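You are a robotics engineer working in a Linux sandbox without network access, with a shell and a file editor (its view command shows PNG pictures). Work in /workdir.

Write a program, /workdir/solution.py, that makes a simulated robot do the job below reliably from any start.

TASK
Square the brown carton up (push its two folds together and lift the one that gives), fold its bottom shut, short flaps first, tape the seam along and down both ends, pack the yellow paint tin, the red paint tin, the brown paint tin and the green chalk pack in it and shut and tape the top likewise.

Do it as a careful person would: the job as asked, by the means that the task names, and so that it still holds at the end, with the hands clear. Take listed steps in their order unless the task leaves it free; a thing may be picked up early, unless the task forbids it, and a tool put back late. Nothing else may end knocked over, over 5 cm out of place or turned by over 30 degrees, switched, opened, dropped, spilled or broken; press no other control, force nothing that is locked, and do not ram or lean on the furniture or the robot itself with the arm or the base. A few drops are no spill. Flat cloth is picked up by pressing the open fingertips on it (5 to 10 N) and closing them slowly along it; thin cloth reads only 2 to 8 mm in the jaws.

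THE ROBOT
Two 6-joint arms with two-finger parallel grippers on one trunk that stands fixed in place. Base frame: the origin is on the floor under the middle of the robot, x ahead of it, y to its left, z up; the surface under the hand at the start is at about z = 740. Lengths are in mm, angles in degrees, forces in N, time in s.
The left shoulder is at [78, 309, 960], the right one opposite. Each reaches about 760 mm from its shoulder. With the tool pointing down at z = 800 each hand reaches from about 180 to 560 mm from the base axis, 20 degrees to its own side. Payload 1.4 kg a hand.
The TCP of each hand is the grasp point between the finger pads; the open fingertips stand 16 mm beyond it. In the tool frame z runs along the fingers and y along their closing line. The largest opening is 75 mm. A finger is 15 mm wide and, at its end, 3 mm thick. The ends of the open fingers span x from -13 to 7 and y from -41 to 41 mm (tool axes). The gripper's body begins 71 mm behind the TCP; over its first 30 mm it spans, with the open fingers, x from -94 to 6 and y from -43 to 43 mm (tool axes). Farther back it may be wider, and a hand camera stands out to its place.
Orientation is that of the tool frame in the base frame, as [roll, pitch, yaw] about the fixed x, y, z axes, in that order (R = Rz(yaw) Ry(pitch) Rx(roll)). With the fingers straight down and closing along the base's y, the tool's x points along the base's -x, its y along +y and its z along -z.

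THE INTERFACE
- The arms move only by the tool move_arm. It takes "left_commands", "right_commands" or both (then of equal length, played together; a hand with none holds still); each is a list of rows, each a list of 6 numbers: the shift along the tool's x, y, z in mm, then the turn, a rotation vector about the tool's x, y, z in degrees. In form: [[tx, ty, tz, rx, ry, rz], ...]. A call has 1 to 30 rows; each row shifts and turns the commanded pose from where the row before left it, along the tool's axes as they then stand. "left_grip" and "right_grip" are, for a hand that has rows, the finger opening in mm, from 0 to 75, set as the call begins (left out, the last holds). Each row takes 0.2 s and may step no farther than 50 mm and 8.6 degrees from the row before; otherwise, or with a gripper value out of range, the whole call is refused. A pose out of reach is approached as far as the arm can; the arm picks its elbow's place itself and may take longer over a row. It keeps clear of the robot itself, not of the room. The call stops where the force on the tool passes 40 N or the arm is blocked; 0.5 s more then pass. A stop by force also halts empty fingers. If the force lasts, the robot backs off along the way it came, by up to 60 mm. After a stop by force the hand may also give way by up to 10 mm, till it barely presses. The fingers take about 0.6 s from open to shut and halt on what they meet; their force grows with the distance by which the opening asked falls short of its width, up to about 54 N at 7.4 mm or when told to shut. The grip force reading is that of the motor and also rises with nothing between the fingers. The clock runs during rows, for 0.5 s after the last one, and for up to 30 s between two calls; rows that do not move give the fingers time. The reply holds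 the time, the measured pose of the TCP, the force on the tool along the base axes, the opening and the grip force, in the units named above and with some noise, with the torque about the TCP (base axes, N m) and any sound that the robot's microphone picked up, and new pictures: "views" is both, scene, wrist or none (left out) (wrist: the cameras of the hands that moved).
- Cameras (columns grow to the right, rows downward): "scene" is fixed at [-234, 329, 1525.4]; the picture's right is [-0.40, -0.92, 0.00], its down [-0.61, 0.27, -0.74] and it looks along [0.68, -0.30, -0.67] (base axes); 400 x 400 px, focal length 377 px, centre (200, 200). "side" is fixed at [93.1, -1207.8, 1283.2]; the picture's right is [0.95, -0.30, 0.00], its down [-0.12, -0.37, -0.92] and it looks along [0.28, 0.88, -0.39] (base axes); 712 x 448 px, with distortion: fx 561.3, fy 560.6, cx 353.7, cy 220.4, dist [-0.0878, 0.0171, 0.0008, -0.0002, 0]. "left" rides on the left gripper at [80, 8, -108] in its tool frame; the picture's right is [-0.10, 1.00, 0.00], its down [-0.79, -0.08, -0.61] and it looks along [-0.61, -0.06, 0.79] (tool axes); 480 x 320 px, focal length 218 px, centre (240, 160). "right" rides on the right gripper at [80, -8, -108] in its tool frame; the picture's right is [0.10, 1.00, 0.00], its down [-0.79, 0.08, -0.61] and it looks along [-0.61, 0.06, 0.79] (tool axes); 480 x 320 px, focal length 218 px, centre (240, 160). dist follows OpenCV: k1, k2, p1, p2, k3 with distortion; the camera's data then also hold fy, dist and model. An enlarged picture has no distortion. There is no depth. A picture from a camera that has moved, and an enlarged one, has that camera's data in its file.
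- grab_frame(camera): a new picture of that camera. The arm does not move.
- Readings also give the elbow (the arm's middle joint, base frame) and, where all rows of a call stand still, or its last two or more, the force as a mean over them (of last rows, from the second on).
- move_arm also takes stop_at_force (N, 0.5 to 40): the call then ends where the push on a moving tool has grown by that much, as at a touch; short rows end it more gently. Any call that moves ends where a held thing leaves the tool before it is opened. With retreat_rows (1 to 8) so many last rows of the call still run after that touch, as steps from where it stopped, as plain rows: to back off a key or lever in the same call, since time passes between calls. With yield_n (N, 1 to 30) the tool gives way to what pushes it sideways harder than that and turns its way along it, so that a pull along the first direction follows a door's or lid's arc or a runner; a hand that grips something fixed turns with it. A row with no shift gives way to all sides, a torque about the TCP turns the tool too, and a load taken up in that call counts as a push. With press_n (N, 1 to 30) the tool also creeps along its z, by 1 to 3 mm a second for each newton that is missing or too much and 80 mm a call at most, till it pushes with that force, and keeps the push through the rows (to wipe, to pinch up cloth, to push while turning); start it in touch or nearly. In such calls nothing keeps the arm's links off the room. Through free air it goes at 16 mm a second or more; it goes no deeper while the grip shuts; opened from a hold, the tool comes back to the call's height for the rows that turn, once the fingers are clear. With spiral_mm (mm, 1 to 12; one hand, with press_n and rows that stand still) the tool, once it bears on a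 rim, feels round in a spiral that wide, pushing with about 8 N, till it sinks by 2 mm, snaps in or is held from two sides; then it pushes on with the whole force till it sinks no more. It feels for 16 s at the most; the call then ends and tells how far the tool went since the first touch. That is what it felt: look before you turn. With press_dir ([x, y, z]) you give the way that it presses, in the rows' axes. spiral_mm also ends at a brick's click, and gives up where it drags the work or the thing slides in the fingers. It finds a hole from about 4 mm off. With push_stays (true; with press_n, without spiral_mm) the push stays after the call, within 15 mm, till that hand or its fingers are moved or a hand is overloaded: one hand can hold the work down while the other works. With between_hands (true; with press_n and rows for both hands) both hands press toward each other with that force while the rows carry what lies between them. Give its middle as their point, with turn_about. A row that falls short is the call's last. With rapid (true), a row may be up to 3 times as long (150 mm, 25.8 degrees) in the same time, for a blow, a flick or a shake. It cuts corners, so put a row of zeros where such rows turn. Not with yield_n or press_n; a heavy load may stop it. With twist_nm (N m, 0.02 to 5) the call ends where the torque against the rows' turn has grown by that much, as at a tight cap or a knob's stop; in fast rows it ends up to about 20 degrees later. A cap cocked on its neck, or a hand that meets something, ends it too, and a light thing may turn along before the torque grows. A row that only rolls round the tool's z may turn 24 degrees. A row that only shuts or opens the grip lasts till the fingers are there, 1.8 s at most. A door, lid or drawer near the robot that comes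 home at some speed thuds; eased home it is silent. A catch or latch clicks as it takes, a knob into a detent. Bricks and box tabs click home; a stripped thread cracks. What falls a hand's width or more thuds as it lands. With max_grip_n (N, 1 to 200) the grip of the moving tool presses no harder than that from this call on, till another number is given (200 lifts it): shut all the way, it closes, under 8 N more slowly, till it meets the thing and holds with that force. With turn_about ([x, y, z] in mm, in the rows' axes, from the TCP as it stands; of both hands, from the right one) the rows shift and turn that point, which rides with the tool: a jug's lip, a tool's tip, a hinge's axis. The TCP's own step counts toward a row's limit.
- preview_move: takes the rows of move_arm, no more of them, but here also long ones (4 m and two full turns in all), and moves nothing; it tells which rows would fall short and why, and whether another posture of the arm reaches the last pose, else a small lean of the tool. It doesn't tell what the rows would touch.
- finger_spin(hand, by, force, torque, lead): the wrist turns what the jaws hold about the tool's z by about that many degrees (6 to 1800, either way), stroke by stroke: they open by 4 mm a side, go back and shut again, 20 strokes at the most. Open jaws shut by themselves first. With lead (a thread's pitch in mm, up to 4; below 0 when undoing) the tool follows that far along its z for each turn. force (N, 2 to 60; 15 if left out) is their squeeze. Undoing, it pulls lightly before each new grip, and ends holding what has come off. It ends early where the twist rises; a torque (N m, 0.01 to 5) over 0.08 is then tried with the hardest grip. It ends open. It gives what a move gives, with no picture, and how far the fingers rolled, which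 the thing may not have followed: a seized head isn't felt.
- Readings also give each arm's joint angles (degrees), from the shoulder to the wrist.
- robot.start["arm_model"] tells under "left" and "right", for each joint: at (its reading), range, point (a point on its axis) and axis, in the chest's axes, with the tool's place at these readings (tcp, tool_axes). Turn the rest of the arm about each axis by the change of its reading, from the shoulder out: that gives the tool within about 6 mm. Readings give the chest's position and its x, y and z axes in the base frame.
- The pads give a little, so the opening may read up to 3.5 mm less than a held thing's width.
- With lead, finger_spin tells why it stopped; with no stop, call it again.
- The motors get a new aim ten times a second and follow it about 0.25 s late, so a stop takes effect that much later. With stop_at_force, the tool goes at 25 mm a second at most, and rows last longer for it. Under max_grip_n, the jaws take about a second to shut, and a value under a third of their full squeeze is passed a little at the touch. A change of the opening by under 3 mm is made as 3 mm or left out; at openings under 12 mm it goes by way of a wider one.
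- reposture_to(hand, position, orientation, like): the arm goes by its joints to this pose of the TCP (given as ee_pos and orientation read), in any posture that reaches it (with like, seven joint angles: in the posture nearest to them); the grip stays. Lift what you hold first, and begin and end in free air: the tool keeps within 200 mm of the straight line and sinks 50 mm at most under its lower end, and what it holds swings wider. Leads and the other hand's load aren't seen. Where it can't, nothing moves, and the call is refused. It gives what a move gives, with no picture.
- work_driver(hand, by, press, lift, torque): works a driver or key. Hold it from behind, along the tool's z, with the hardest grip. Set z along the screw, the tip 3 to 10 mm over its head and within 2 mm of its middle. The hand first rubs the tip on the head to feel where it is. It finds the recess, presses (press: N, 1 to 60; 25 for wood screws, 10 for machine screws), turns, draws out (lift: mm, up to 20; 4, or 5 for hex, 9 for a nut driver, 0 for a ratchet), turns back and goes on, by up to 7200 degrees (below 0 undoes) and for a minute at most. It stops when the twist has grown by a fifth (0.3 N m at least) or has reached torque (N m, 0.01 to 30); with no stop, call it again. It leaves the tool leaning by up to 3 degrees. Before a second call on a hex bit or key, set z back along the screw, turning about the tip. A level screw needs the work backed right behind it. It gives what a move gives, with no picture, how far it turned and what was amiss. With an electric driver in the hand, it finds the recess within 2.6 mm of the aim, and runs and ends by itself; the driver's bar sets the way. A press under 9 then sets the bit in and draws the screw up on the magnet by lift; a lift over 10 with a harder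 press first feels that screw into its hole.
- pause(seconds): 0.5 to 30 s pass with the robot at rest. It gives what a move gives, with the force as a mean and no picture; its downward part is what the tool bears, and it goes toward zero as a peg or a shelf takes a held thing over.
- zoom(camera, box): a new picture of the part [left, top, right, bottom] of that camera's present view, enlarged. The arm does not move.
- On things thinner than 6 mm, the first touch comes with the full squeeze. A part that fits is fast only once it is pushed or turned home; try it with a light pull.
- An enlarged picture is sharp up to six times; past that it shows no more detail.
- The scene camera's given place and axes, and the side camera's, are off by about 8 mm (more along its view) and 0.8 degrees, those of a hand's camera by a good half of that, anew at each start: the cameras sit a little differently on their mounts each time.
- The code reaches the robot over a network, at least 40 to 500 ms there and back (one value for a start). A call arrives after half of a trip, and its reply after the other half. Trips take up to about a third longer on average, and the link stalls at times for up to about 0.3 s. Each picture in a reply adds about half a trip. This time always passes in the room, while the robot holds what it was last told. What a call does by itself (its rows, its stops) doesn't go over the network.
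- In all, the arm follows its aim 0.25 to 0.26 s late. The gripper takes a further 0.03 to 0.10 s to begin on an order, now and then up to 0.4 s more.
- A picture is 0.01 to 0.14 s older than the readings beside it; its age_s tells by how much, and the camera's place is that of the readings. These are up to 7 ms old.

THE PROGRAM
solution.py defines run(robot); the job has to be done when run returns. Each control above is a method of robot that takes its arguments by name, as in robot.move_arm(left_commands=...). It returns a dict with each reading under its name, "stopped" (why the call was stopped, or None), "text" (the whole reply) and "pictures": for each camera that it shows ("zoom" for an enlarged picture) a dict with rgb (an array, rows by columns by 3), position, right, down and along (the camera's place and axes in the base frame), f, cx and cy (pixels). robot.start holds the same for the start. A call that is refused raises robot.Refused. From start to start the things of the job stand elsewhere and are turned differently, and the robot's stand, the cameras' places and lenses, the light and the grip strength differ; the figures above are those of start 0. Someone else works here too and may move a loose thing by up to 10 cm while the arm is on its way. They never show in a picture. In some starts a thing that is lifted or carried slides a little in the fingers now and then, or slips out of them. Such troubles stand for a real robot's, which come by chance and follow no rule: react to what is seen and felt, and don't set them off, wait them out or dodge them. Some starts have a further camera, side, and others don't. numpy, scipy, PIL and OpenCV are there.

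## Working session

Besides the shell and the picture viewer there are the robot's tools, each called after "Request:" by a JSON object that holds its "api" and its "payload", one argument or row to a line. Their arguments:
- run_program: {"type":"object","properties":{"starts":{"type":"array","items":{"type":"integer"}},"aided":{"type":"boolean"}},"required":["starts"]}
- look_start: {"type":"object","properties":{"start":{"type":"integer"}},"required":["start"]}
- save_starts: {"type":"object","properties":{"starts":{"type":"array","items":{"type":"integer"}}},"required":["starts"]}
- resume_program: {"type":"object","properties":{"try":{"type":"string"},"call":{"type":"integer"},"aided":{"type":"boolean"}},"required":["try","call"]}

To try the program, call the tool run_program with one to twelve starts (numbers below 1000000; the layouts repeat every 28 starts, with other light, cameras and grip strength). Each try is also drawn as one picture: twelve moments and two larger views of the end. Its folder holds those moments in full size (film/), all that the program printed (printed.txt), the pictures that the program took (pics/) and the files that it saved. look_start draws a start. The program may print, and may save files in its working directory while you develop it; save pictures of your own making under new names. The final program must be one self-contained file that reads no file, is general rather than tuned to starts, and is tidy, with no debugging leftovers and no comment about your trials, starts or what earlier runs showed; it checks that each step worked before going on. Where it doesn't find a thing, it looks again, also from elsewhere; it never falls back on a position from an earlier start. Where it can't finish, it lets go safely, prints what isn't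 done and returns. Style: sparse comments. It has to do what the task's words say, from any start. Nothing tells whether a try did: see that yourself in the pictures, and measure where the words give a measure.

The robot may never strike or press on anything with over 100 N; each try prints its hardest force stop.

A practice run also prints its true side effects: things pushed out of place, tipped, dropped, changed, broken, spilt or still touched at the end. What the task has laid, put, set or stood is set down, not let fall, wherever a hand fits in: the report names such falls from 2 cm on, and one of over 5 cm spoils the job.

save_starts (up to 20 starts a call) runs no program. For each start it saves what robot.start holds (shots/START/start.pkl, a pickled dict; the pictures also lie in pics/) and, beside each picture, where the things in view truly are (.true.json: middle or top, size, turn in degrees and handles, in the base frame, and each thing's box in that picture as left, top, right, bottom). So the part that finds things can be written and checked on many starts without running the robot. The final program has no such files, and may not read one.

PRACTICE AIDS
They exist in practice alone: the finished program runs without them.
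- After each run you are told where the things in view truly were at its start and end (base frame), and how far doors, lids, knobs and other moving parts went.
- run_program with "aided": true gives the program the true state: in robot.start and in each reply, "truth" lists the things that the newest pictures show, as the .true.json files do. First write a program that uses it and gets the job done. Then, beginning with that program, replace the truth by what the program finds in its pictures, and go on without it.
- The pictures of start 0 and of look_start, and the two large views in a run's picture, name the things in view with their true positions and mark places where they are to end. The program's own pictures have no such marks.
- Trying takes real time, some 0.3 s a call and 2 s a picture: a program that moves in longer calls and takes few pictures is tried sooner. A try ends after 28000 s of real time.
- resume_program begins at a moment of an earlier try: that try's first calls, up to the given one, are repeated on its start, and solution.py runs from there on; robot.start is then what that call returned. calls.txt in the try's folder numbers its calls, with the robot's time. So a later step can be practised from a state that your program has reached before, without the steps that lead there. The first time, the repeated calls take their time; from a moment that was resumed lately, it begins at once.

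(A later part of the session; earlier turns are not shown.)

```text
truly, at the start (base frame, mm): yellow paint tin middle [592.0, 59.0, 759.0], turned 168.0 degrees; brown carton inside top [307.0, -76.0, 813.0], turned -88.0 degrees; red paint tin middle [454.0, 216.0, 759.0], turned 146.0 degrees; brown paint tin middle [361.0, 132.0, 759.0], turned -132.0 degrees; green chalk pack middle [470.0, 106.0, 753.0], turned -173.0 degrees; brown carton left wall middle [350.0, -44.0, 748.0], turned to 2.0 degrees (shut 90.0, open 0.0); brown carton left bottom flap middle [268.0, -47.0, 748.0], turned to 0.0 degrees (shut 90.0, open 0.0); brown carton front bottom flap middle [265.0, -77.0, 742.0], turned to 0.0 degrees (shut 90.0, open 0.0); brown carton left top flap middle [433.0, -41.0, 748.0], turned to 0.0 degrees (shut 90.0, open 0.0); brown carton back wall middle [356.0, -214.0, 751.0], turned to 178.0 degrees (shut 90.0, open 0.0); brown carton front top flap middle [437.0, -71.0, 742.0], turned to 0.0 degrees (shut 90.0, open 0.0); brown carton back bottom flap middle [270.0, -217.0, 751.0], turned to 0.0 degrees (shut 90.0, open 0.0); brown carton right wall middle [357.0, -244.0, 744.0], turned to 2.0 degrees (shut 90.0, open 0.0); brown carton back top flap middle [442.0, -211.0, 751.0], turned to 0.0 degrees (shut 90.0, open 0.0); brown carton right bottom flap middle [275.0, -247.0, 744.0], turned to -0.0 degrees (shut 90.0, open 0.0); brown carton right top flap middle [439.0, -241.0, 744.0], turned to -0.0 degrees (shut 90.0, open 0.0)
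truly, at the end (base frame, mm): brown carton middle [530.0, 2.0, 792.0], turned -26.0 degrees; yellow paint tin middle [511.0, -112.0, 766.0], turned -103.0 degrees; brown carton inside top [498.0, -62.0, 748.0], turned -26.0 degrees; red paint tin middle [486.0, -16.0, 766.0], turned 43.0 degrees; brown paint tin middle [552.0, -41.0, 766.0], turned 162.0 degrees; green chalk pack middle [456.0, -77.0, 760.0], turned -116.0 degrees; red tape gun middle [507.0, -443.0, 769.0], turned 22.0 degrees; brown carton back wall middle [472.0, -130.0, 792.0], turned to 92.8 degrees (shut 90.0, open 0.0); brown carton back top flap middle [488.0, -98.0, 843.0], turned to 90.1 degrees (shut 90.0, open 0.0); brown carton left top flap middle [443.0, -33.0, 839.0], turned to 90.0 degrees (shut 90.0, open 0.0); brown carton right top flap middle [560.0, -95.0, 839.0], turned to 90.0 degrees (shut 90.0, open 0.0)
truly, parts that move: brown carton left wall turns from 90 (shut) to 0 (open) degrees: 2 at the start, 2 to 135 on the way, 87.2 at the end; brown carton left bottom flap turns from 90 (shut) to 0 (open) degrees: 0 at the start, 0 to 135.2 on the way, 89.7 at the end; brown carton front bottom flap turns from 90 (shut) to 0 (open) degrees: 0 at the start, -1.4 to 90.4 on the way, 90 at the end; brown carton left top flap turns from 90 (shut) to 0 (open) degrees: 0 at the start, 0 to 137.8 on the way, 90 at the end; brown carton back wall turns from 90 (shut) to 0 (open) degrees: 178 at the start, 45 to 178 on the way, 92.8 at the end; brown carton front top flap turns from 90 (shut) to 0 (open) degrees: 0 at the start, -0.5 to 90.3 on the way, 90.3 at the end; brown carton back bottom flap turns from 90 (shut) to 0 (open) degrees: 0 at the start, -20.2 to 90.3 on the way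, 90 at the end; brown carton right wall turns from 90 (shut) to 0 (open) degrees: 2 at the start, 2 to 135 on the way, 87.2 at the end
The carton is packed and taped shut.

start 143: the program ran to its end; ended at 2218 s after 1193 calls; force stops 0; side effects: none; picture: runs/131_start143/film.png
truly, at the start (base frame, mm): brown carton middle [495.0, -48.0, 742.0], turned -97.0 degrees; yellow paint tin middle [517.0, 207.0, 759.0], turned -108.0 degrees; brown carton inside top [451.0, -43.0, 813.0], turned -97.0 degrees; red paint tin middle [504.0, 114.0, 759.0], turned 166.0 degrees; brown paint tin middle [593.0, 173.0, 759.0], turned -179.0 degrees; green chalk pack middle [582.0, 327.0, 753.0], turned -18.0 degrees; brown carton front bottom flap middle [409.0, -38.0, 742.0], turned to 0.0 degrees (shut 90.0, open 0.0); brown carton left bottom flap middle [416.0, -9.0, 748.0], turned to 0.0 degrees (shut 90.0, open 0.0); brown carton back bottom flap middle [393.0, -177.0, 751.0], turned to 0.0 degrees (shut 90.0, open 0.0); brown carton right bottom flap middle [394.0, -208.0, 744.0], turned to -0.0 degrees (shut 90.0, open 0.0); brown carton left wall middle [498.0, -18.0, 748.0], turned to 2.0 degrees (shut 90.0, open 0.0); brown carton back wall middle [479.0, -187.0, 751.0], turned to 178.0 degrees (shut 90.0, open 0.0); brown carton left top flap middle [580.0, -28.0, 748.0], turned to 0.0 degrees (shut 90.0, open 0.0); brown carton front top flap middle [581.0, -58.0, 742.0], turned to 0.0 degrees (shut 90.0, open 0.0); brown carton back top flap middle [565.0, -197.0, 751.0], turned to 0.0 degrees (shut 90.0, open 0.0)
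truly, at the end (base frame, mm): brown carton middle [514.0, 4.0, 792.0], turned -33.0 degrees; yellow paint tin middle [492.0, -112.0, 766.0], turned -111.0 degrees; brown carton inside top [475.0, -57.0, 748.0], turned -33.0 degrees; red paint tin middle [474.0, -14.0, 766.0], turned 91.0 degrees; brown paint tin middle [529.0, -47.0, 766.0], turned 127.0 degrees; green chalk pack middle [429.0, -66.0, 760.0], turned -123.0 degrees; brown carton back wall middle [441.0, -120.0, 792.0], turned to 92.8 degrees (shut 90.0, open 0.0); brown carton back top flap middle [461.0, -91.0, 843.0], turned to 90.2 degrees (shut 90.0, open 0.0); brown carton right top flap middle [532.0, -96.0, 839.0], turned to 90.0 degrees (shut 90.0, open 0.0)
truly, parts that move: brown carton front bottom flap turns from 90 (shut) to 0 (open) degrees: 0 at the start, -1.2 to 90.3 on the way, 90 at the end; brown carton left bottom flap turns from 90 (shut) to 0 (open) degrees: 0 at the start, 0 to 166.4 on the way, 89.7 at the end; brown carton back bottom flap turns from 90 (shut) to 0 (open) degrees: 0 at the start, -19 to 90.3 on the way, 90 at the end; brown carton right bottom flap turns from 90 (shut) to 0 (open) degrees: -0 at the start, -0 to 132.6 on the way, 89.7 at the end; brown carton left wall turns from 90 (shut) to 0 (open) degrees: 2 at the start, 2 to 135 on the way, 87.2 at the end; brown carton back wall turns from 90 (shut) to 0 (open) degrees: 178 at the start, 45 to 178 on the way, 92.8 at the end; brown carton left top flap turns from 90 (shut) to 0 (open) degrees: 0 at the start, 0 to 155.3 on the way, 90 at the end; brown carton front top flap turns from 90 (shut) to 0 (open) degrees: 0 at the start, -1.2 to 90.3 on the way, 90.3 at the end
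The carton is packed and taped shut.

start 144: the program ran to its end; ended at 1898 s after 1044 calls; force stops 0; side effects: none; picture: runs/131_start144/film.png
truly, at the start (base frame, mm): yellow paint tin middle [412.0, -17.0, 759.0], turned -178.0 degrees; brown carton inside top [325.0, -160.0, 813.0], turned -90.0 degrees; red paint tin middle [554.0, 7.0, 759.0], turned 107.0 degrees; brown paint tin middle [445.0, 180.0, 759.0], turned 11.0 degrees; green chalk pack middle [361.0, 83.0, 753.0], turned -141.0 degrees; brown carton back bottom flap middle [284.0, -300.0, 751.0], turned to 0.0 degrees (shut 90.0, open 0.0); brown carton back wall middle [370.0, -300.0, 751.0], turned to 178.0 degrees (shut 90.0, open 0.0); brown carton front bottom flap middle [284.0, -160.0, 742.0], turned to 0.0 degrees (shut 90.0, open 0.0); brown carton left bottom flap middle [288.0, -130.0, 748.0], turned to 0.0 degrees (shut 90.0, open 0.0); brown carton left wall middle [370.0, -130.0, 748.0], turned to 2.0 degrees (shut 90.0, open 0.0); brown carton right bottom flap middle [288.0, -330.0, 744.0], turned to -0.0 degrees (shut 90.0, open 0.0); brown carton right wall middle [370.0, -330.0, 744.0], turned to 2.0 degrees (shut 90.0, open 0.0); brown carton back top flap middle [456.0, -300.0, 751.0], turned to 0.0 degrees (shut 90.0, open 0.0); brown carton front top flap middle [456.0, -160.0, 742.0], turned to 0.0 degrees (shut 90.0, open 0.0); brown carton left top flap middle [452.0, -130.0, 748.0], turned to 0.0 degrees (shut 90.0, open 0.0); brown carton right top flap middle [452.0, -330.0, 744.0], turned to -0.0 degrees (shut 90.0, open 0.0)
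truly, at the end (base frame, mm): brown carton middle [497.0, -2.0, 792.0], turned -33.0 degrees; yellow paint tin middle [475.0, -120.0, 766.0], turned -109.0 degrees; brown carton inside top [458.0, -62.0, 748.0], turned -33.0 degrees; red paint tin middle [447.0, -12.0, 766.0], turned -5.0 degrees; brown paint tin middle [516.0, -53.0, 766.0], turned -149.0 degrees; green chalk pack middle [415.0, -69.0, 760.0], turned -123.0 degrees; red tape gun middle [404.0, -557.0, 769.0], turned 12.0 degrees; brown carton back wall middle [424.0, -126.0, 792.0], turned to 92.8 degrees (shut 90.0, open 0.0); brown carton back top flap middle [444.0, -96.0, 843.0], turned to 90.2 degrees (shut 90.0, open 0.0); brown carton right top flap middle [516.0, -101.0, 839.0], turned to 90.0 degrees (shut 90.0, open 0.0); brown carton left top flap middle [406.0, -27.0, 839.0], turned to 90.0 degrees (shut 90.0, open 0.0)
truly, parts that move: brown carton back bottom flap turns from 90 (shut) to 0 (open) degrees: 0 at the start, -17.9 to 90.3 on the way, 90 at the end; brown carton back wall turns from 90 (shut) to 0 (open) degrees: 178 at the start, 45 to 178 on the way, 92.8 at the end; brown carton front bottom flap turns from 90 (shut) to 0 (open) degrees: 0 at the start, -1.8 to 90.3 on the way, 90 at the end; brown carton left bottom flap turns from 90 (shut) to 0 (open) degrees: 0 at the start, 0 to 152.9 on the way, 89.7 at the end; brown carton left wall turns from 90 (shut) to 0 (open) degrees: 2 at the start, 2 to 135 on the way, 87.2 at the end; brown carton right bottom flap turns from 90 (shut) to 0 (open) degrees: -0 at the start, -0 to 131.2 on the way, 89.7 at the end; brown carton right wall turns from 90 (shut) to 0 (open) degrees: 2 at the start, 2 to 135 on the way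, 87.2 at the end; brown carton back top flap turns from 90 (shut) to 0 (open) degrees: 0 at the start, -1.6 to 90.4 on the way, 90.2 at the end
The carton is packed and taped shut.

start 145: the program ran to its end; ended at 1990 s after 1110 calls; force stops 0; side effects: none; picture: runs/131_start145/film.png
truly, at the start (base frame, mm): brown carton middle [522.0, 48.0, 742.0], turned -91.0 degrees; yellow paint tin middle [366.0, 205.0, 759.0], turned -86.0 degrees; brown carton inside top [478.0, 49.0, 813.0], turned -91.0 degrees; red paint tin middle [386.0, 310.0, 759.0], turned 104.0 degrees; brown paint tin middle [290.0, 126.0, 759.0], turned -154.0 degrees; green chalk pack middle [600.0, 218.0, 753.0], turned 178.0 degrees; brown carton back bottom flap middle [433.0, -89.0, 751.0], turned to 0.0 degrees (shut 90.0, open 0.0); brown carton left bottom flap middle [440.0, 80.0, 748.0], turned to 0.0 degrees (shut 90.0, open 0.0); brown carton front bottom flap middle [436.0, 50.0, 742.0], turned to 0.0 degrees (shut 90.0, open 0.0); brown carton right bottom flap middle [436.0, -120.0, 744.0], turned to -0.0 degrees (shut 90.0, open 0.0); brown carton left wall middle [523.0, 79.0, 748.0], turned to 2.0 degrees (shut 90.0, open 0.0); brown carton back wall middle [519.0, -91.0, 751.0], turned to 178.0 degrees (shut 90.0, open 0.0); brown carton right wall middle [518.0, -122.0, 744.0], turned to 2.0 degrees (shut 90.0, open 0.0); brown carton left top flap middle [605.0, 77.0, 748.0], turned to 0.0 degrees (shut 90.0, open 0.0); brown carton front top flap middle [609.0, 46.0, 742.0], turned to 0.0 degrees (shut 90.0, open 0.0); brown carton back top flap middle [605.0, -93.0, 751.0], turned to 0.0 degrees (shut 90.0, open 0.0)
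truly, at the end (base frame, mm): brown carton middle [514.0, -1.0, 792.0], turned -29.0 degrees; yellow paint tin middle [494.0, -118.0, 766.0], turned -39.0 degrees; brown carton inside top [479.0, -64.0, 748.0], turned -29.0 degrees; red paint tin middle [468.0, -14.0, 766.0], turned -14.0 degrees; brown paint tin middle [534.0, -48.0, 766.0], turned 139.0 degrees; green chalk pack middle [435.0, -76.0, 760.0], turned -120.0 degrees; red tape gun middle [437.0, -431.0, 769.0], turned 25.0 degrees; brown carton back wall middle [449.0, -129.0, 792.0], turned to 92.8 degrees (shut 90.0, open 0.0); brown carton back top flap middle [467.0, -98.0, 843.0], turned to 90.0 degrees (shut 90.0, open 0.0); brown carton left top flap middle [425.0, -31.0, 839.0], turned to 90.0 degrees (shut 90.0, open 0.0)
truly, parts that move: brown carton back bottom flap turns from 90 (shut) to 0 (open) degrees: 0 at the start, -19.9 to 90.3 on the way, 90 at the end; brown carton left bottom flap turns from 90 (shut) to 0 (open) degrees: 0 at the start, 0 to 150.6 on the way, 89.7 at the end; brown carton front bottom flap turns from 90 (shut) to 0 (open) degrees: 0 at the start, -1 to 90.3 on the way, 90 at the end; brown carton right bottom flap turns from 90 (shut) to 0 (open) degrees: -0 at the start, -0 to 136.3 on the way, 89.7 at the end; brown carton left wall turns from 90 (shut) to 0 (open) degrees: 2 at the start, 2 to 135 on the way, 87.2 at the end; brown carton back wall turns from 90 (shut) to 0 (open) degrees: 178 at the start, 45 to 178 on the way, 92.8 at the end; brown carton right wall turns from 90 (shut) to 0 (open) degrees: 2 at the start, 2 to 135 on the way, 87.2 at the end; brown carton left top flap turns from 90 (shut) to 0 (open) degrees: 0 at the start, 0 to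 137.9 on the way, 90 at the end
The carton is packed and taped shut.

start 146: the program ran to its end; ended at 2306 s after 1027 calls; force stops 0; side effects: none; picture: runs/131_start146/film.png
truly, at the start (base frame, mm): brown carton middle [420.0, -60.0, 742.0], turned -90.0 degrees; yellow paint tin middle [457.0, 199.0, 759.0], turned 2.0 degrees; brown carton inside top [375.0, -60.0, 813.0], turned -90.0 degrees; red paint tin middle [604.0, 130.0, 759.0], turned -175.0 degrees; brown paint tin middle [474.0, 302.0, 759.0], turned -159.0 degrees; green chalk pack middle [342.0, 296.0, 753.0], turned -70.0 degrees; brown carton left bottom flap middle [338.0, -30.0, 748.0], turned to 0.0 degrees (shut 90.0, open 0.0); brown carton front bottom flap middle [334.0, -60.0, 742.0], turned to 0.0 degrees (shut 90.0, open 0.0); brown carton left wall middle [420.0, -30.0, 748.0], turned to 2.0 degrees (shut 90.0, open 0.0); brown carton back bottom flap middle [334.0, -200.0, 751.0], turned to 0.0 degrees (shut 90.0, open 0.0); brown carton right bottom flap middle [338.0, -230.0, 744.0], turned to -0.0 degrees (shut 90.0, open 0.0); brown carton back wall middle [420.0, -200.0, 751.0], turned to 178.0 degrees (shut 90.0, open 0.0); brown carton left top flap middle [502.0, -30.0, 748.0], turned to 0.0 degrees (shut 90.0, open 0.0); brown carton front top flap middle [506.0, -60.0, 742.0], turned to 0.0 degrees (shut 90.0, open 0.0); brown carton right wall middle [420.0, -230.0, 744.0], turned to 2.0 degrees (shut 90.0, open 0.0); brown carton back top flap middle [506.0, -200.0, 751.0], turned to 0.0 degrees (shut 90.0, open 0.0)
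truly, at the end (base frame, mm): brown carton middle [522.0, 4.0, 792.0], turned -27.0 degrees; yellow paint tin middle [512.0, -114.0, 766.0], turned 114.0 degrees; brown carton inside top [489.0, -60.0, 748.0], turned -27.0 degrees; red paint tin middle [478.0, -4.0, 766.0], turned 53.0 degrees; brown paint tin middle [544.0, -42.0, 766.0], turned 76.0 degrees; green chalk pack middle [445.0, -71.0, 760.0], turned 64.0 degrees; red tape gun middle [463.0, -454.0, 769.0], turned 11.0 degrees; brown carton back wall middle [462.0, -126.0, 792.0], turned to 92.8 degrees (shut 90.0, open 0.0); brown carton back top flap middle [478.0, -95.0, 843.0], turned to 90.1 degrees (shut 90.0, open 0.0); brown carton left top flap middle [433.0, -29.0, 839.0], turned to 90.0 degrees (shut 90.0, open 0.0)
truly, parts that move: brown carton left bottom flap turns from 90 (shut) to 0 (open) degrees: 0 at the start, 0 to 137.1 on the way, 89.7 at the end; brown carton front bottom flap turns from 90 (shut) to 0 (open) degrees: 0 at the start, -1.5 to 90.3 on the way, 90 at the end; brown carton left wall turns from 90 (shut) to 0 (open) degrees: 2 at the start, 2 to 135 on the way, 87.2 at the end; brown carton back bottom flap turns from 90 (shut) to 0 (open) degrees: 0 at the start, -18.5 to 90.3 on the way, 90 at the end; brown carton right bottom flap turns from 90 (shut) to 0 (open) degrees: -0 at the start, -0 to 131.7 on the way, 89.7 at the end; brown carton back wall turns from 90 (shut) to 0 (open) degrees: 178 at the start, 45 to 178 on the way, 92.8 at the end; brown carton left top flap turns from 90 (shut) to 0 (open) degrees: 0 at the start, 0 to 137.8 on the way, 90 at the end; brown carton front top flap turns from 90 (shut) to 0 (open) degrees: 0 at the start, -0.8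 to 90.3 on the way, 90.3 at the end
The carton is packed and taped shut.

start 147: the program ran to its end; ended at 2127 s after 1100 calls; force stops 0; side effects: none; picture: runs/131_start147/film.png
truly, at the start (base frame, mm): yellow paint tin middle [468.0, -109.0, 759.0], turned 124.0 degrees; brown carton inside top [257.0, -200.0, 813.0], turned -63.0 degrees; red paint tin middle [393.0, 74.0, 759.0], turned -12.0 degrees; brown paint tin middle [487.0, -19.0, 759.0], turned 145.0 degrees; green chalk pack middle [314.0, 137.0, 753.0], turned 75.0 degrees; brown carton left wall middle [284.0, -153.0, 748.0], turned to 2.0 degrees (shut 90.0, open 0.0); brown carton front top flap middle [374.0, -141.0, 742.0], turned to 0.0 degrees (shut 90.0, open 0.0); brown carton back wall middle [360.0, -305.0, 751.0], turned to 178.0 degrees (shut 90.0, open 0.0); brown carton left top flap middle [357.0, -116.0, 748.0], turned to 0.0 degrees (shut 90.0, open 0.0); brown carton back top flap middle [437.0, -266.0, 751.0], turned to 0.0 degrees (shut 90.0, open 0.0); brown carton front bottom flap middle [220.0, -218.0, 742.0], turned to 0.0 degrees (shut 90.0, open 0.0); brown carton left bottom flap middle [210.0, -190.0, 748.0], turned to 0.0 degrees (shut 90.0, open 0.0); brown carton back bottom flap middle [282.0, -343.0, 751.0], turned to 0.0 degrees (shut 90.0, open 0.0); brown carton right bottom flap middle [299.0, -369.0, 744.0], turned to -0.0 degrees (shut 90.0, open 0.0); folded painting shirt middle [430.0, 743.0, 771.0], turned -89.0 degrees; folded painting shirt middle [434.0, 736.0, 750.0], turned -91.0 degrees
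truly, at the end (base frame, mm): brown carton middle [462.0, 160.0, 792.0], turned -16.0 degrees; yellow paint tin middle [471.0, 39.0, 766.0], turned -173.0 degrees; brown carton inside top [442.0, 91.0, 748.0], turned -16.0 degrees; red paint tin middle [423.0, 140.0, 766.0], turned -85.0 degrees; brown paint tin middle [493.0, 114.0, 766.0], turned 116.0 degrees; green chalk pack middle [401.0, 69.0, 760.0], turned -106.0 degrees; red tape gun middle [468.0, -560.0, 769.0], turned 2.0 degrees; brown carton left top flap middle [382.0, 109.0, 839.0], turned to 90.0 degrees (shut 90.0, open 0.0); brown carton front top flap middle [452.0, 125.0, 843.0], turned to 90.3 degrees (shut 90.0, open 0.0); brown carton left wall middle [347.0, 117.0, 792.0], turned to 87.2 degrees (shut 90.0, open 0.0); brown carton back top flap middle [439.0, 54.0, 843.0], turned to 89.9 degrees (shut 90.0, open 0.0); brown carton left bottom flap middle [382.0, 109.0, 745.0], turned to 89.7 degrees (shut 90.0, open 0.0); brown carton front bottom flap middle [452.0, 125.0, 742.0], turned to 90.0 degrees (shut 90.0, open 0.0)
truly, parts that move: brown carton left wall turns from 90 (shut) to 0 (open) degrees: 2 at the start, 2 to 135.1 on the way, 87.2 at the end; brown carton front top flap turns from 90 (shut) to 0 (open) degrees: 0 at the start, -0.3 to 90.3 on the way, 90.3 at the end; brown carton back wall turns from 90 (shut) to 0 (open) degrees: 178 at the start, 45 to 178 on the way, 92.8 at the end; brown carton left top flap turns from 90 (shut) to 0 (open) degrees: 0 at the start, 0 to 137.9 on the way, 90 at the end; brown carton back top flap turns from 90 (shut) to 0 (open) degrees: 0 at the start, -1.1 to 90.3 on the way, 89.9 at the end; brown carton front bottom flap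 turns from 90 (shut) to 0 (open) degrees: 0 at the start, -1.5 to 90.3 on the way, 90 at the end; brown carton left bottom flap turns from 90 (shut) to 0 (open) degrees: 0 at the start, 0 to 135.3 on the way, 89.7 at the end; brown carton back bottom flap turns from 90 (shut) to 0 (open) degrees: 0 at the start, -20.8 to 90.3 on the way, 90 at the end
The carton is packed and taped shut.
```

View /workdir/runs/131_start139/film.png

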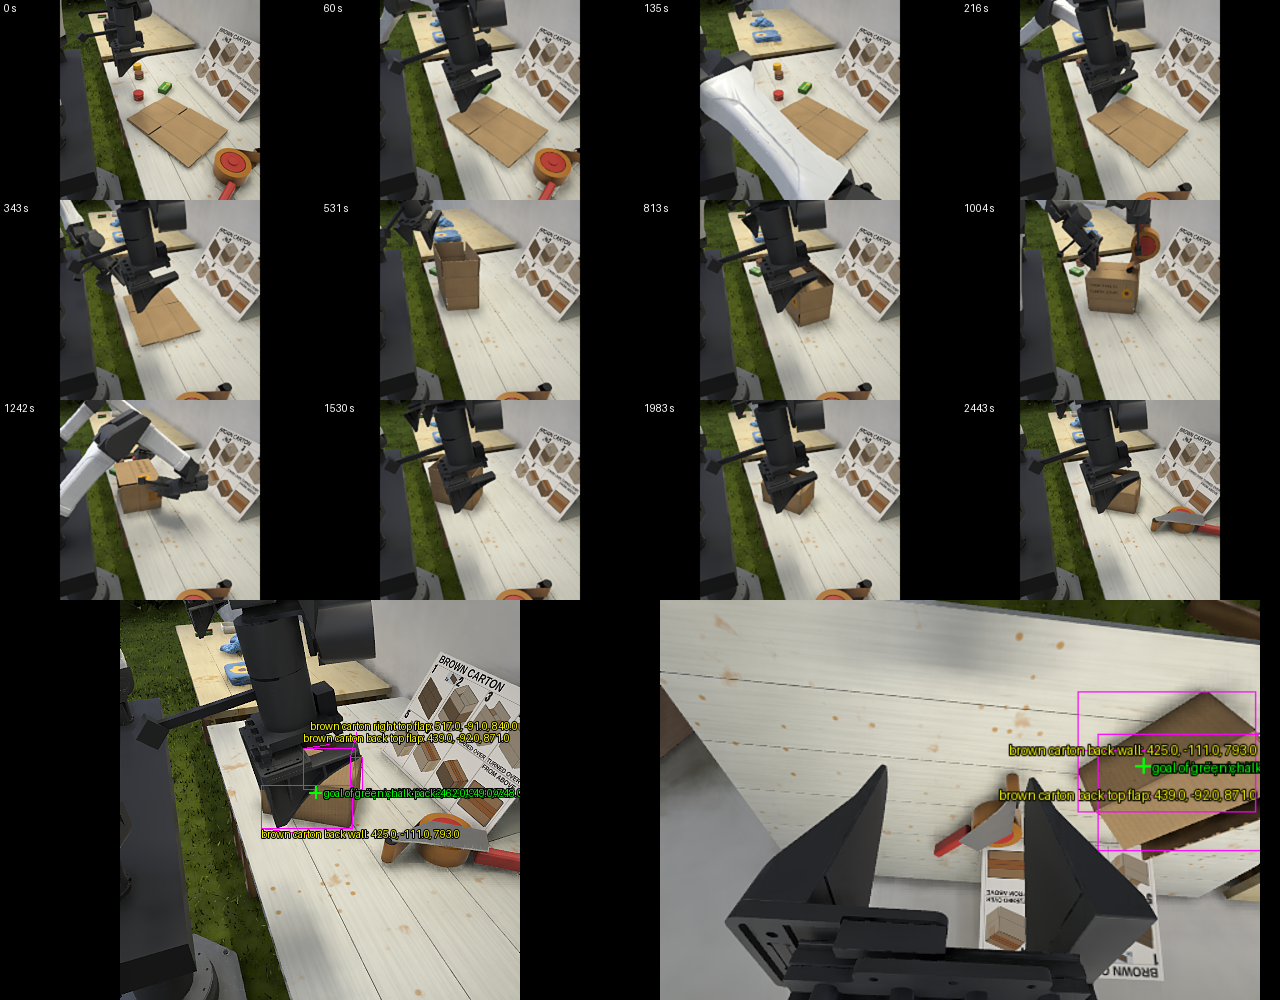

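```bash
cd /workdir && python3 - <<'E'
from PIL import Image,ImageDraw
import glob
fs=sorted(glob.glob('/workdir/runs/131_start139/pics/*.png'),key=lambda f:int(f.split('/')[-1].split('_')[0]))
print(' '.join(f.split('/')[-1][:-4] for f in fs))
E
tail -150 runs/131_start139/calls.txt | awk '{printf "%s %s %s; ",$1,$2,substr($4,1,1)}'; sed -n '/^def hunt/,/^def find_grip/p' src/20_sight.py
```

```text
000_scene 000_left 000_right 000_side 005_left 007_left 010_left 014_right 016_right 019_right 023_left 025_left 028_left 032_left 035_left 039_right 042_right 045_right 047_right 050_right 054_right 056_right 081_right 086_left 088_left 112_left 114_left 117_left 140_left 143_left 145_left 168_left 193_left 196_right 199_left 202_left 204_left 207_right 209_right 212_right 215_left 217_left 219_left 222_left 224_left 226_left 228_left 231_left 233_left 237_right 240_right 242_right 244_right 247_right 250_right 252_right 254_right 257_right 286_left 289_right 301_left 305_right 334_left 338_right 366_left 369_right 386_left 390_right 413_left 416_right 439_left 443_right 461_left 464_right 482_left 485_right 488_right 490_right 499_right 509_right 590_right 593_left 597_right 600_right 617_left 620_right 637_left 640_right 655_left 658_right 671_left 674_right 692_left 695_right 698_left 700_left 721_left 724_left 727_right 730_left 732_left 754_left 757_left 760_right 763_left 765_left 786_left 789_left 793_left 796_right 799_left 801_left 821_left 824_left 827_right 845_left 848_right 876_left 879_right 907_left 910_right 927_left 930_right 952_left 955_right 978_left 981_right 999_left 1003_right 1020_left 1023_right 1026_right 1028_right 1036_right 1046_left 1049_right 1053_right 1056_right 1058_right 1060_right 1062_right 1064_right 1066_left 1073_left 1076_right 1079_right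 1082_right 1084_right 1086_right 1088_right 1090_right 1092_left 1099_left 1102_right 1106_right 1109_right 1111_right 1113_right 1115_right 1117_right 1119_left 1126_right 1129_right 1131_right 1133_right 1135_right 1137_right 1139_left 1146_left 1149_right 1152_right 1155_right 1157_right 1159_right 1161_right 1164_right 1166_left 1173_left 1176_right 1179_right 1182_right 1184_right 1186_right 1188_right 1190_right 1192_left 1199_left 1202_right 1205_right 1208_right 1210_right 1212_right 1214_right 1216_right 1218_left
1004 2134.6 m; 1005 2135.0 g; 1006 2138.1 m; 1007 2140.8 m; 1008 2141.2 g; 1009 2143.9 m; 1010 2151.1 m; 1011 2151.4 g; 1012 2152.7 m; 1013 2158.1 m; 1014 2158.4 g; 1015 2162.8 m; 1016 2163.2 g; 1017 2167.2 m; 1018 2167.5 g; 1019 2170.7 m; 1020 2171.1 g; 1021 2174.9 m; 1022 2175.3 g; 1023 2178.3 m; 1024 2178.7 g; 1025 2181.2 m; 1026 2182.4 m; 1027 2184.1 m; 1028 2185.7 m; 1029 2188.1 m; 1030 2191.2 m; 1031 2191.6 g; 1032 2194.7 m; 1033 2197.4 m; 1034 2197.8 g; 1035 2200.5 m; 1036 2207.7 m; 1037 2208.1 g; 1038 2209.4 m; 1039 2214.7 m; 1040 2215.1 g; 1041 2219.4 m; 1042 2219.8 g; 1043 2223.8 m; 1044 2224.1 g; 1045 2227.4 m; 1046 2227.7 g; 1047 2231.6 m; 1048 2231.9 g; 1049 2234.9 m; 1050 2235.4 g; 1051 2237.9 m; 1052 2239.0 m; 1053 2240.7 m; 1054 2242.4 m; 1055 2244.7 m; 1056 2248.6 m; 1057 2249.0 g; 1058 2250.3 m; 1059 2254.9 m; 1060 2255.3 g; 1061 2259.6 m; 1062 2260.0 g; 1063 2264.0 m; 1064 2264.4 g; 1065 2267.6 m; 1066 2268.0 g; 1067 2271.8 m; 1068 2272.1 g; 1069 2275.1 m; 1070 2275.5 g; 1071 2278.0 m; 1072 2279.2 m; 1073 2280.9 m; 1074 2282.6 m; 1075 2284.9 m; 1076 2288.0 m; 1077 2288.4 g; 1078 2291.5 m; 1079 2294.2 m; 1080 2294.6 g; 1081 2297.3 m; 1082 2301.4 m; 1083 2301.8 g; 1084 2303.0 m; 1085 2307.6 m; 1086 2307.9 g; 1087 2312.4 m; 1088 2312.7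 g; 1089 2316.9 m; 1090 2317.3 g; 1091 2320.5 m; 1092 2320.8 g; 1093 2324.7 m; 1094 2325.1 g; 1095 2328.1 m; 1096 2328.4 g; 1097 2330.9 m; 1098 2332.1 m; 1099 2333.9 m; 1100 2335.6 m; 1101 2337.7 m; 1102 2340.8 m; 1103 2341.2 g; 1104 2344.3 m; 1105 2347.0 m; 1106 2347.4 g; 1107 2350.1 m; 1108 2354.1 m; 1109 2354.5 g; 1110 2355.9 m; 1111 2360.5 m; 1112 2360.8 g; 1113 2365.2 m; 1114 2365.6 g; 1115 2369.5 m; 1116 2369.9 g; 1117 2373.1 m; 1118 2373.6 g; 1119 2377.4 m; 1120 2377.8 g; 1121 2380.8 m; 1122 2381.2 g; 1123 2383.7 m; 1124 2384.9 m; 1125 2386.6 m; 1126 2388.3 m; 1127 2390.6 m; 1128 2393.7 m; 1129 2394.1 g; 1130 2397.2 m; 1131 2399.9 m; 1132 2400.3 g; 1133 2403.1 m; 1134 2407.1 m; 1135 2407.4 g; 1136 2408.7 m; 1137 2413.2 m; 1138 2413.6 g; 1139 2418.0 m; 1140 2418.3 g; 1141 2422.3 m; 1142 2422.7 g; 1143 2425.9 m; 1144 2426.2 g; 1145 2430.0 m; 1146 2430.5 g; 1147 2433.5 m; 1148 2433.8 g; 1149 2436.4 m; 1150 2437.6 m; 1151 2439.3 m; 1152 2441.0 m; 1153 2443.3 m; def hunt(views, colour, inside, outside, spots, yaws=(0,)):
    """The spot and yaw at which a pattern's inside points best show a colour and its outside points don't."""
    best = (-np.inf, None)
    for yaw in yaws:
        like = colour_at(views, colour, np.float32(spots[:, None] + np.vstack([inside, outside]) @ Rz(yaw).T))
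        scores = like[:, :len(inside)].mean(1) - like[:, len(inside):].mean(1)
        if scores.max() > best[0]:
            best = scores.max(), np.r_[spots[scores.argmax(), :2], yaw]
    return best


def grid(xs, ys, step):
    return slab(np.arange(xs[0], xs[1] + 1, step), np.arange(ys[0], ys[1] + 1, step), [TABLE])


def around(spot, radius, step):
    return grid(spot[0] + V(-radius, radius), spot[1] + V(-radius, radius), step)


def slab(xs, ys, zs):
    return V(*[(x, y, z) for x in xs for y in ys for z in zs])


def drum(radius, zs, step=15):
    return V(*[(radius * cos(a), radius * sin(a), z) for a in range(0, 360, step) for z in zs])


LID, LABEL, ON_SIDE = drum(25, (30, 38)), drum(23, (3.5, 30)), Pose((-19, 0, 25), Ry(90))


@dataclass(frozen=True)
class Carton:
    """Where the carton rests and how it is folded.

    Its frame lies in the middle of the walls, x along the long ones and z toward the upper end. Roll is the turn
    from standing so, shear the angle between the walls. The flaps go round from the long one at -y; 0 is straight.
    """
    x: float
    y: float
    yaw: float
    roll: float = -90
    shear: float = FLAT
    upper: tuple = (0, 0, 0, 0)
    lower: tuple = (0, 0, 0, 0)

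    def at(self, spot, **changes):
        return replace(self, x=spot[0], y=spot[1], yaw=spot[2], **changes)

    @property
    def spot(self):
        return V(self.x, self.y, self.yaw)

    @property
    def frame(self):
        R = Rz(self.yaw) @ Rx(-self.roll)
        return Pose((self.x, self.y, TABLE - (boards(self.shear, self.upper, self.lower) @ R[2]).min()), R)

    @property
    def rim(self):
        return self.frame @ Pose((0, 0, 50.5))

    @property
    def parts(self):
        return list(self.frame(boards(self.shear, self.upper, self.lower)))

    @property
    def block(self):
        corners = boards(self.shear, self.upper, self.lower).reshape(-1, 3)
        low, high = corners.min(0), corners.max(0)
        return Block(self.frame @ Pose((low + high) / 2), *(high - low) / 2)


@lru_cache(200)
def boards(shear, upper, lower):
    lean = V(70 * cos(shear), 70 * sin(shear), 0)
    corners = V([-100, 0, 0], [100, 0, 0], [100, 0, 0], [-100, 0, 0]) + np.outer((-1, -1, 1, 1), lean)
    found = []
    for k, start in enumerate(corners):
        along = corners[(k + 1) % 4] - start
        width, wall = np.linalg.norm(along), Pose(start, Rz(atan(along[1], along[0])))
        found.append(wall(slab((-1.5, width + 1.5), (-3.5, 0), (-50.5, 50.5))))
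        for end, angle in ((1, upper[k]), (-1, lower[k])):
            flap = wall @ Pose((0, 0, end * (50.5 - 3.5 * (k % 2))), Rx(-end * angle))
            found.append(flap(slab((3, width - 3), (-3.5, 0), (0, end * 71))))
    return np.array(found)


def find_carton(views, guess):
    """The carton near where it is thought to be, and the share of its outline that the views bear out."""
    def carton(x):
        return guess.at(x, shear=x[3], upper=tuple(x[4:8]), lower=tuple(x[8:]))

    flat = guess.shear < 5
    spread = [30, 30, 10, 0.01 if flat else 12 if guess.shear < 60 else 3]
    for flaps, play in ((guess.upper, 8), (guess.lower, 3)):
        spread += [0.01 if flat or abs(a - 90) < 0.1 else play for a in flaps]

    def from_spot(spot):
        """Folds that are far from the guess have to fit clearly better, since the leaflet's drawings look like card."""
        folds = np.r_[guess.shear, guess.upper, guess.lower]
        whole = fit(views, lambda x: guess.at(x).parts, 'card', spot, spread[:3], (25, 16, 10))[0]
        near = fit(views, lambda x: carton(x).parts, 'card', np.r_[whole, folds], spread, (8, 6, 4, 2.5))
        far = near if near[1] > 0.9 else fit(views, lambda x: carton(x).parts, 'card', np.r_[spot, folds], spread)
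        return far if far[1] > near[1] + 0.04 else near

    x, seen = from_spot(guess.spot)
    if seen < 0.7:
        home = guess.at((0, 0, 0))
        walls = np.vstack(home.parts[::3]) - TABLE * UP
        inside = (walls - walls.mean(0)) * 0.9 + walls.mean(0)
        half = np.abs(np.vstack(home.parts)[:, :2]).max(0) + 15
        outside = np.vstack([slab((-half[0], half[0]), half[1] * V(-0.7, 0, 0.7), [0]),
                             slab(half[0] * V(-0.7, 0, 0.7), (-half[1], half[1]), [0])])
        spot = hunt(views, 'card', inside, outside, around(guess.spot, 150, 10), guess.yaw + np.arange(-45, 46, 7.5))[1]
        x, seen = max((x, seen), from_spot(spot), key=lambda found: found[1])
    return carton(x), seen


def tape_shown(views, rim):
    """How much of the seam and of each end below it differs from the card on both sides; None where no view tells."""
    parts = [(UP, slab(range(-90, 91, 10), [0], [3.5]))]
    parts += [(V(end, 0, 0), slab([103.5 * end], [0], range(-8, -37, -4))) for end in (1, -1)]
    for normal, line in parts:
        points, shares = rim(line + V(-42, -7, 7, 42)[:, None, None] * (0, 1, 0)), []
        for view in views:
            pixels = view.project(points)
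            shown = sample(view.shown, pixels).min(0) > 0.9
            if shown.mean() > 0.5 and unit(rim.inverse()(view.camera().p) - line.mean(0)) @ normal > 0.25:
                tone = np.log(sample(view.rgb, pixels) + 4)
                contrast = np.linalg.norm(tone[1:3] - (tone[0] + tone[3]) / 2, axis=2).min(0)
                tape_shown.contrast.append(np.percentile(contrast[shown], (10, 50)).round(2).tolist())  #DEV
                shares.append(np.mean(contrast[shown] > 0.075))
        yield max(shares, default=None)
tape_shown.contrast = []  #DEV


def camera_place(views):
    """Where a hand's camera sits in the tool frame, from where it sees the tips of the open fingers."""
    view = views[0]
    dark = cv2.resize(np.percentile([v.light for v in views], 90, axis=0), None, fx=4, fy=4) < -0.6
    across, sums = 0, 0
    for tip in V([4.8, -39.5, 13.3], [4.8, 39.5, 13.3]):
        x, y = np.int32(4 * view.project(view.arm.true(view.q)(tip)))
        labels = cv2.connectedComponents(np.uint8(dark[y - 130:y + 130, x - 160:x + 160]))[1]
        rows, columns = np.nonzero(labels == 1 + np.bincount(labels.ravel(), minlength=2)[1:].argmax())
        if len(rows) < 50 or rows.min() == 0:
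            return None
        top = rows < rows.min() + 14
        pixel = V(columns[top].mean() + x - 159.5, rows[top].mean() + y - 129.5) / 4
        ray = unit(view.arm.mount.R @ V(*(pixel - view.centre), view.f))
        square = np.eye(3) - np.outer(ray, ray)
        across, sums = across + square, sums + square @ tip
    seat = np.linalg.solve(across, sums)
    return seat if np.linalg.norm(seat - view.arm.told.p) < 20 else None


def fit_arms(views, spot):
    """Fits both arms' joint offsets, bases and camera mounts to pictures of the flat carton."""
    arms = list(dict.fromkeys(view.arm for view in views))
    mounts, spread = [], [30, 30, 6, 1]
    for arm in arms:
        seat = camera_place([view for view in views if view.arm is arm])
        mounts.append(Pose(arm.mount.p if seat is None else seat, arm.mount.R))
        spread += [1.2] * 3 + [3] * 3 + [10, 4, 8] + [5 if seat is None else 0.7] * 3 + [0.5] * 3

    def shape(x):
        for arm, mount, own in zip(arms, mounts, x[4:].reshape(len(arms), -1)):
            arm.offset, arm.base, arm.mount = own[:6], own[6:9], mount @ Pose(own[9:12], turn(own[12:]))
        return [part + x[3] * unit((part - V(*x[:2], 0)) * (1, 1, 0)) for part in Carton(*x[:3]).parts]

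    x, seen = fit(views, shape, 'card', np.r_[spot, np.zeros(len(spread) - 3)], spread, (50, 40, 30, 20, 12, 7, 4, 2.5))
    shape(x)
    return x[:3], seen


def find_flat(views):
    """The flat carton's x, y and yaw, roughly."""
    inside = slab((-150, -75, 0, 75, 150), (-100, -35, 35, 100), [8])
    outside = np.vstack([slab((-195, 195), (-100, -35, 35, 100), [8]), slab((-150, -75, 0, 75, 150), (-145, 145), [8])])
    _, x = hunt(views, 'card', inside, outside, grid((220, 720), (-480, 200), 20), range(-140, 40, 10))
    score, x = hunt(views, 'card', inside, outside, around(x, 30, 10), x[2] + np.arange(-9, 10, 3))
    return x if score > 0.4 else None


def turned_round(views, flat):
    """Whether the slots in the flat carton's upper layer show that it lies the other way round."""
    def slot(u):
        lines = level(*flat)(slab(u + np.arange(-6, 7), np.r_[-115:-55:10, 65:125:10], [10])).reshape(13, -1, 3)
        light = np.sum([sample(view.light * view.shown, view.project(lines)).mean(1) for view in views], axis=0)
        return light.min() - np.median(light)

    return slot(30) < slot(-30)


def find_thing(views, name, spots, old=None, fallen=False):
    """A thing's x, y, yaw and the height at which it seems to stand, and the share of its outline that is seen."""
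    colour, turns = name, [np.arange(-180, 180, 10) if old is None else V(0, -10, 10)]
    if name == 'gun':
        colour, shapes = 'red', [[drum(37, (54, 55)), slab((-190, -64), (-34.5, -14), (15, 43))]]
        inside = np.vstack([drum(22, [55], 90), slab((-180, -145, -110, -74), [-23], [35])])
        outside = np.vstack([drum(55, [55], 90), slab((-165, -105), (-60, 14), [35]), slab((-203, -52), [-23], [35])])
    elif name == 'green':
        turns, shapes = np.arange(-105, 75, 15).reshape(4, 3), [[slab((-37.5, 37.5), (-22.5, 22.5), (0, 26))]]
        inside = slab((-30, 0, 30), (-15, 15), [22])
        outside = np.vstack([slab((-25, 25), (-38, 38), [22]), drum(55, [22], 180)])
    elif fallen:
        turns = np.arange(0, 360, 15).reshape(12, 2) if old is None else []
        shapes = [[ON_SIDE(LID), ON_SIDE(LABEL)], [ON_SIDE(LID)]]
        inside, outside = slab([15], (-12, 0, 12), [44]), drum(44, [25], 45)
    else:  # a tin's label goes only part of the way round, so its lid may be all that has its colour
        turns, shapes = [V(0)], [[LID, LABEL], [LID]]
        inside, outside = np.vstack([drum(17, [37], 45), [0, 0, 37]]), drum(34, [37], 45)
    spread = 8, 8, 10 if fallen or name in ('gun', 'green') else 0.001, 3
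    found = [hunt(views, colour, inside, outside, spots, yaws + (0 if old is None else old[2])) for yaws in turns]
    starts = [x for score, x in found if score > 0.35] + [old] * (old is not None)
    reaches = (6, 4, 3, 3) if old is None else (14, 9, 6, 4, 3, 3)
    return max((fit(views, lambda x: [level(*x)(part) for part in parts], colour, [*start[:3], TABLE], spread, reaches)
                for start in starts for parts in shapes), key=lambda found: found[1], default=(None, 0))


def find_grip(view, grip, spread):
```

Request:
{"api": "save_starts", "payload": {
  "starts": [139]
}}

```text
shots/139: start.pkl, pics/000_scene.true.json, pics/000_right.true.json, pics/000_left.true.json, pics/000_side.true.json
```

```bash
cd /workdir && cmp solution.py scratch/final_v3.py && echo same && wc solution.py && ls runs | tail -15 && ls runs/131_start139 && ls runs/131_start139/pics | tail -20 && tail -20 runs/131_start139/printed.txt
```

```text
same
 2035 11871 96194 solution.py
128_start131
129_start131
130_start131
131_start136
131_start137
131_start138
131_start139
131_start140
131_start141
131_start142
131_start143
131_start144
131_start145
131_start146
131_start147
calls.txt
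film
film.png
pics
printed.txt
solution.py
879_right.json
879_right.png
907_left.json
907_left.png
910_right.json
910_right.png
927_left.json
927_left.png
930_right.json
930_right.png
952_left.json
952_left.png
955_right.json
955_right.png
978_left.json
978_left.png
981_right.json
981_right.png
999_left.json
999_left.png
Stopped: the tape gun is not to be seen. Not done: tape the top; put the tape gun back.
```

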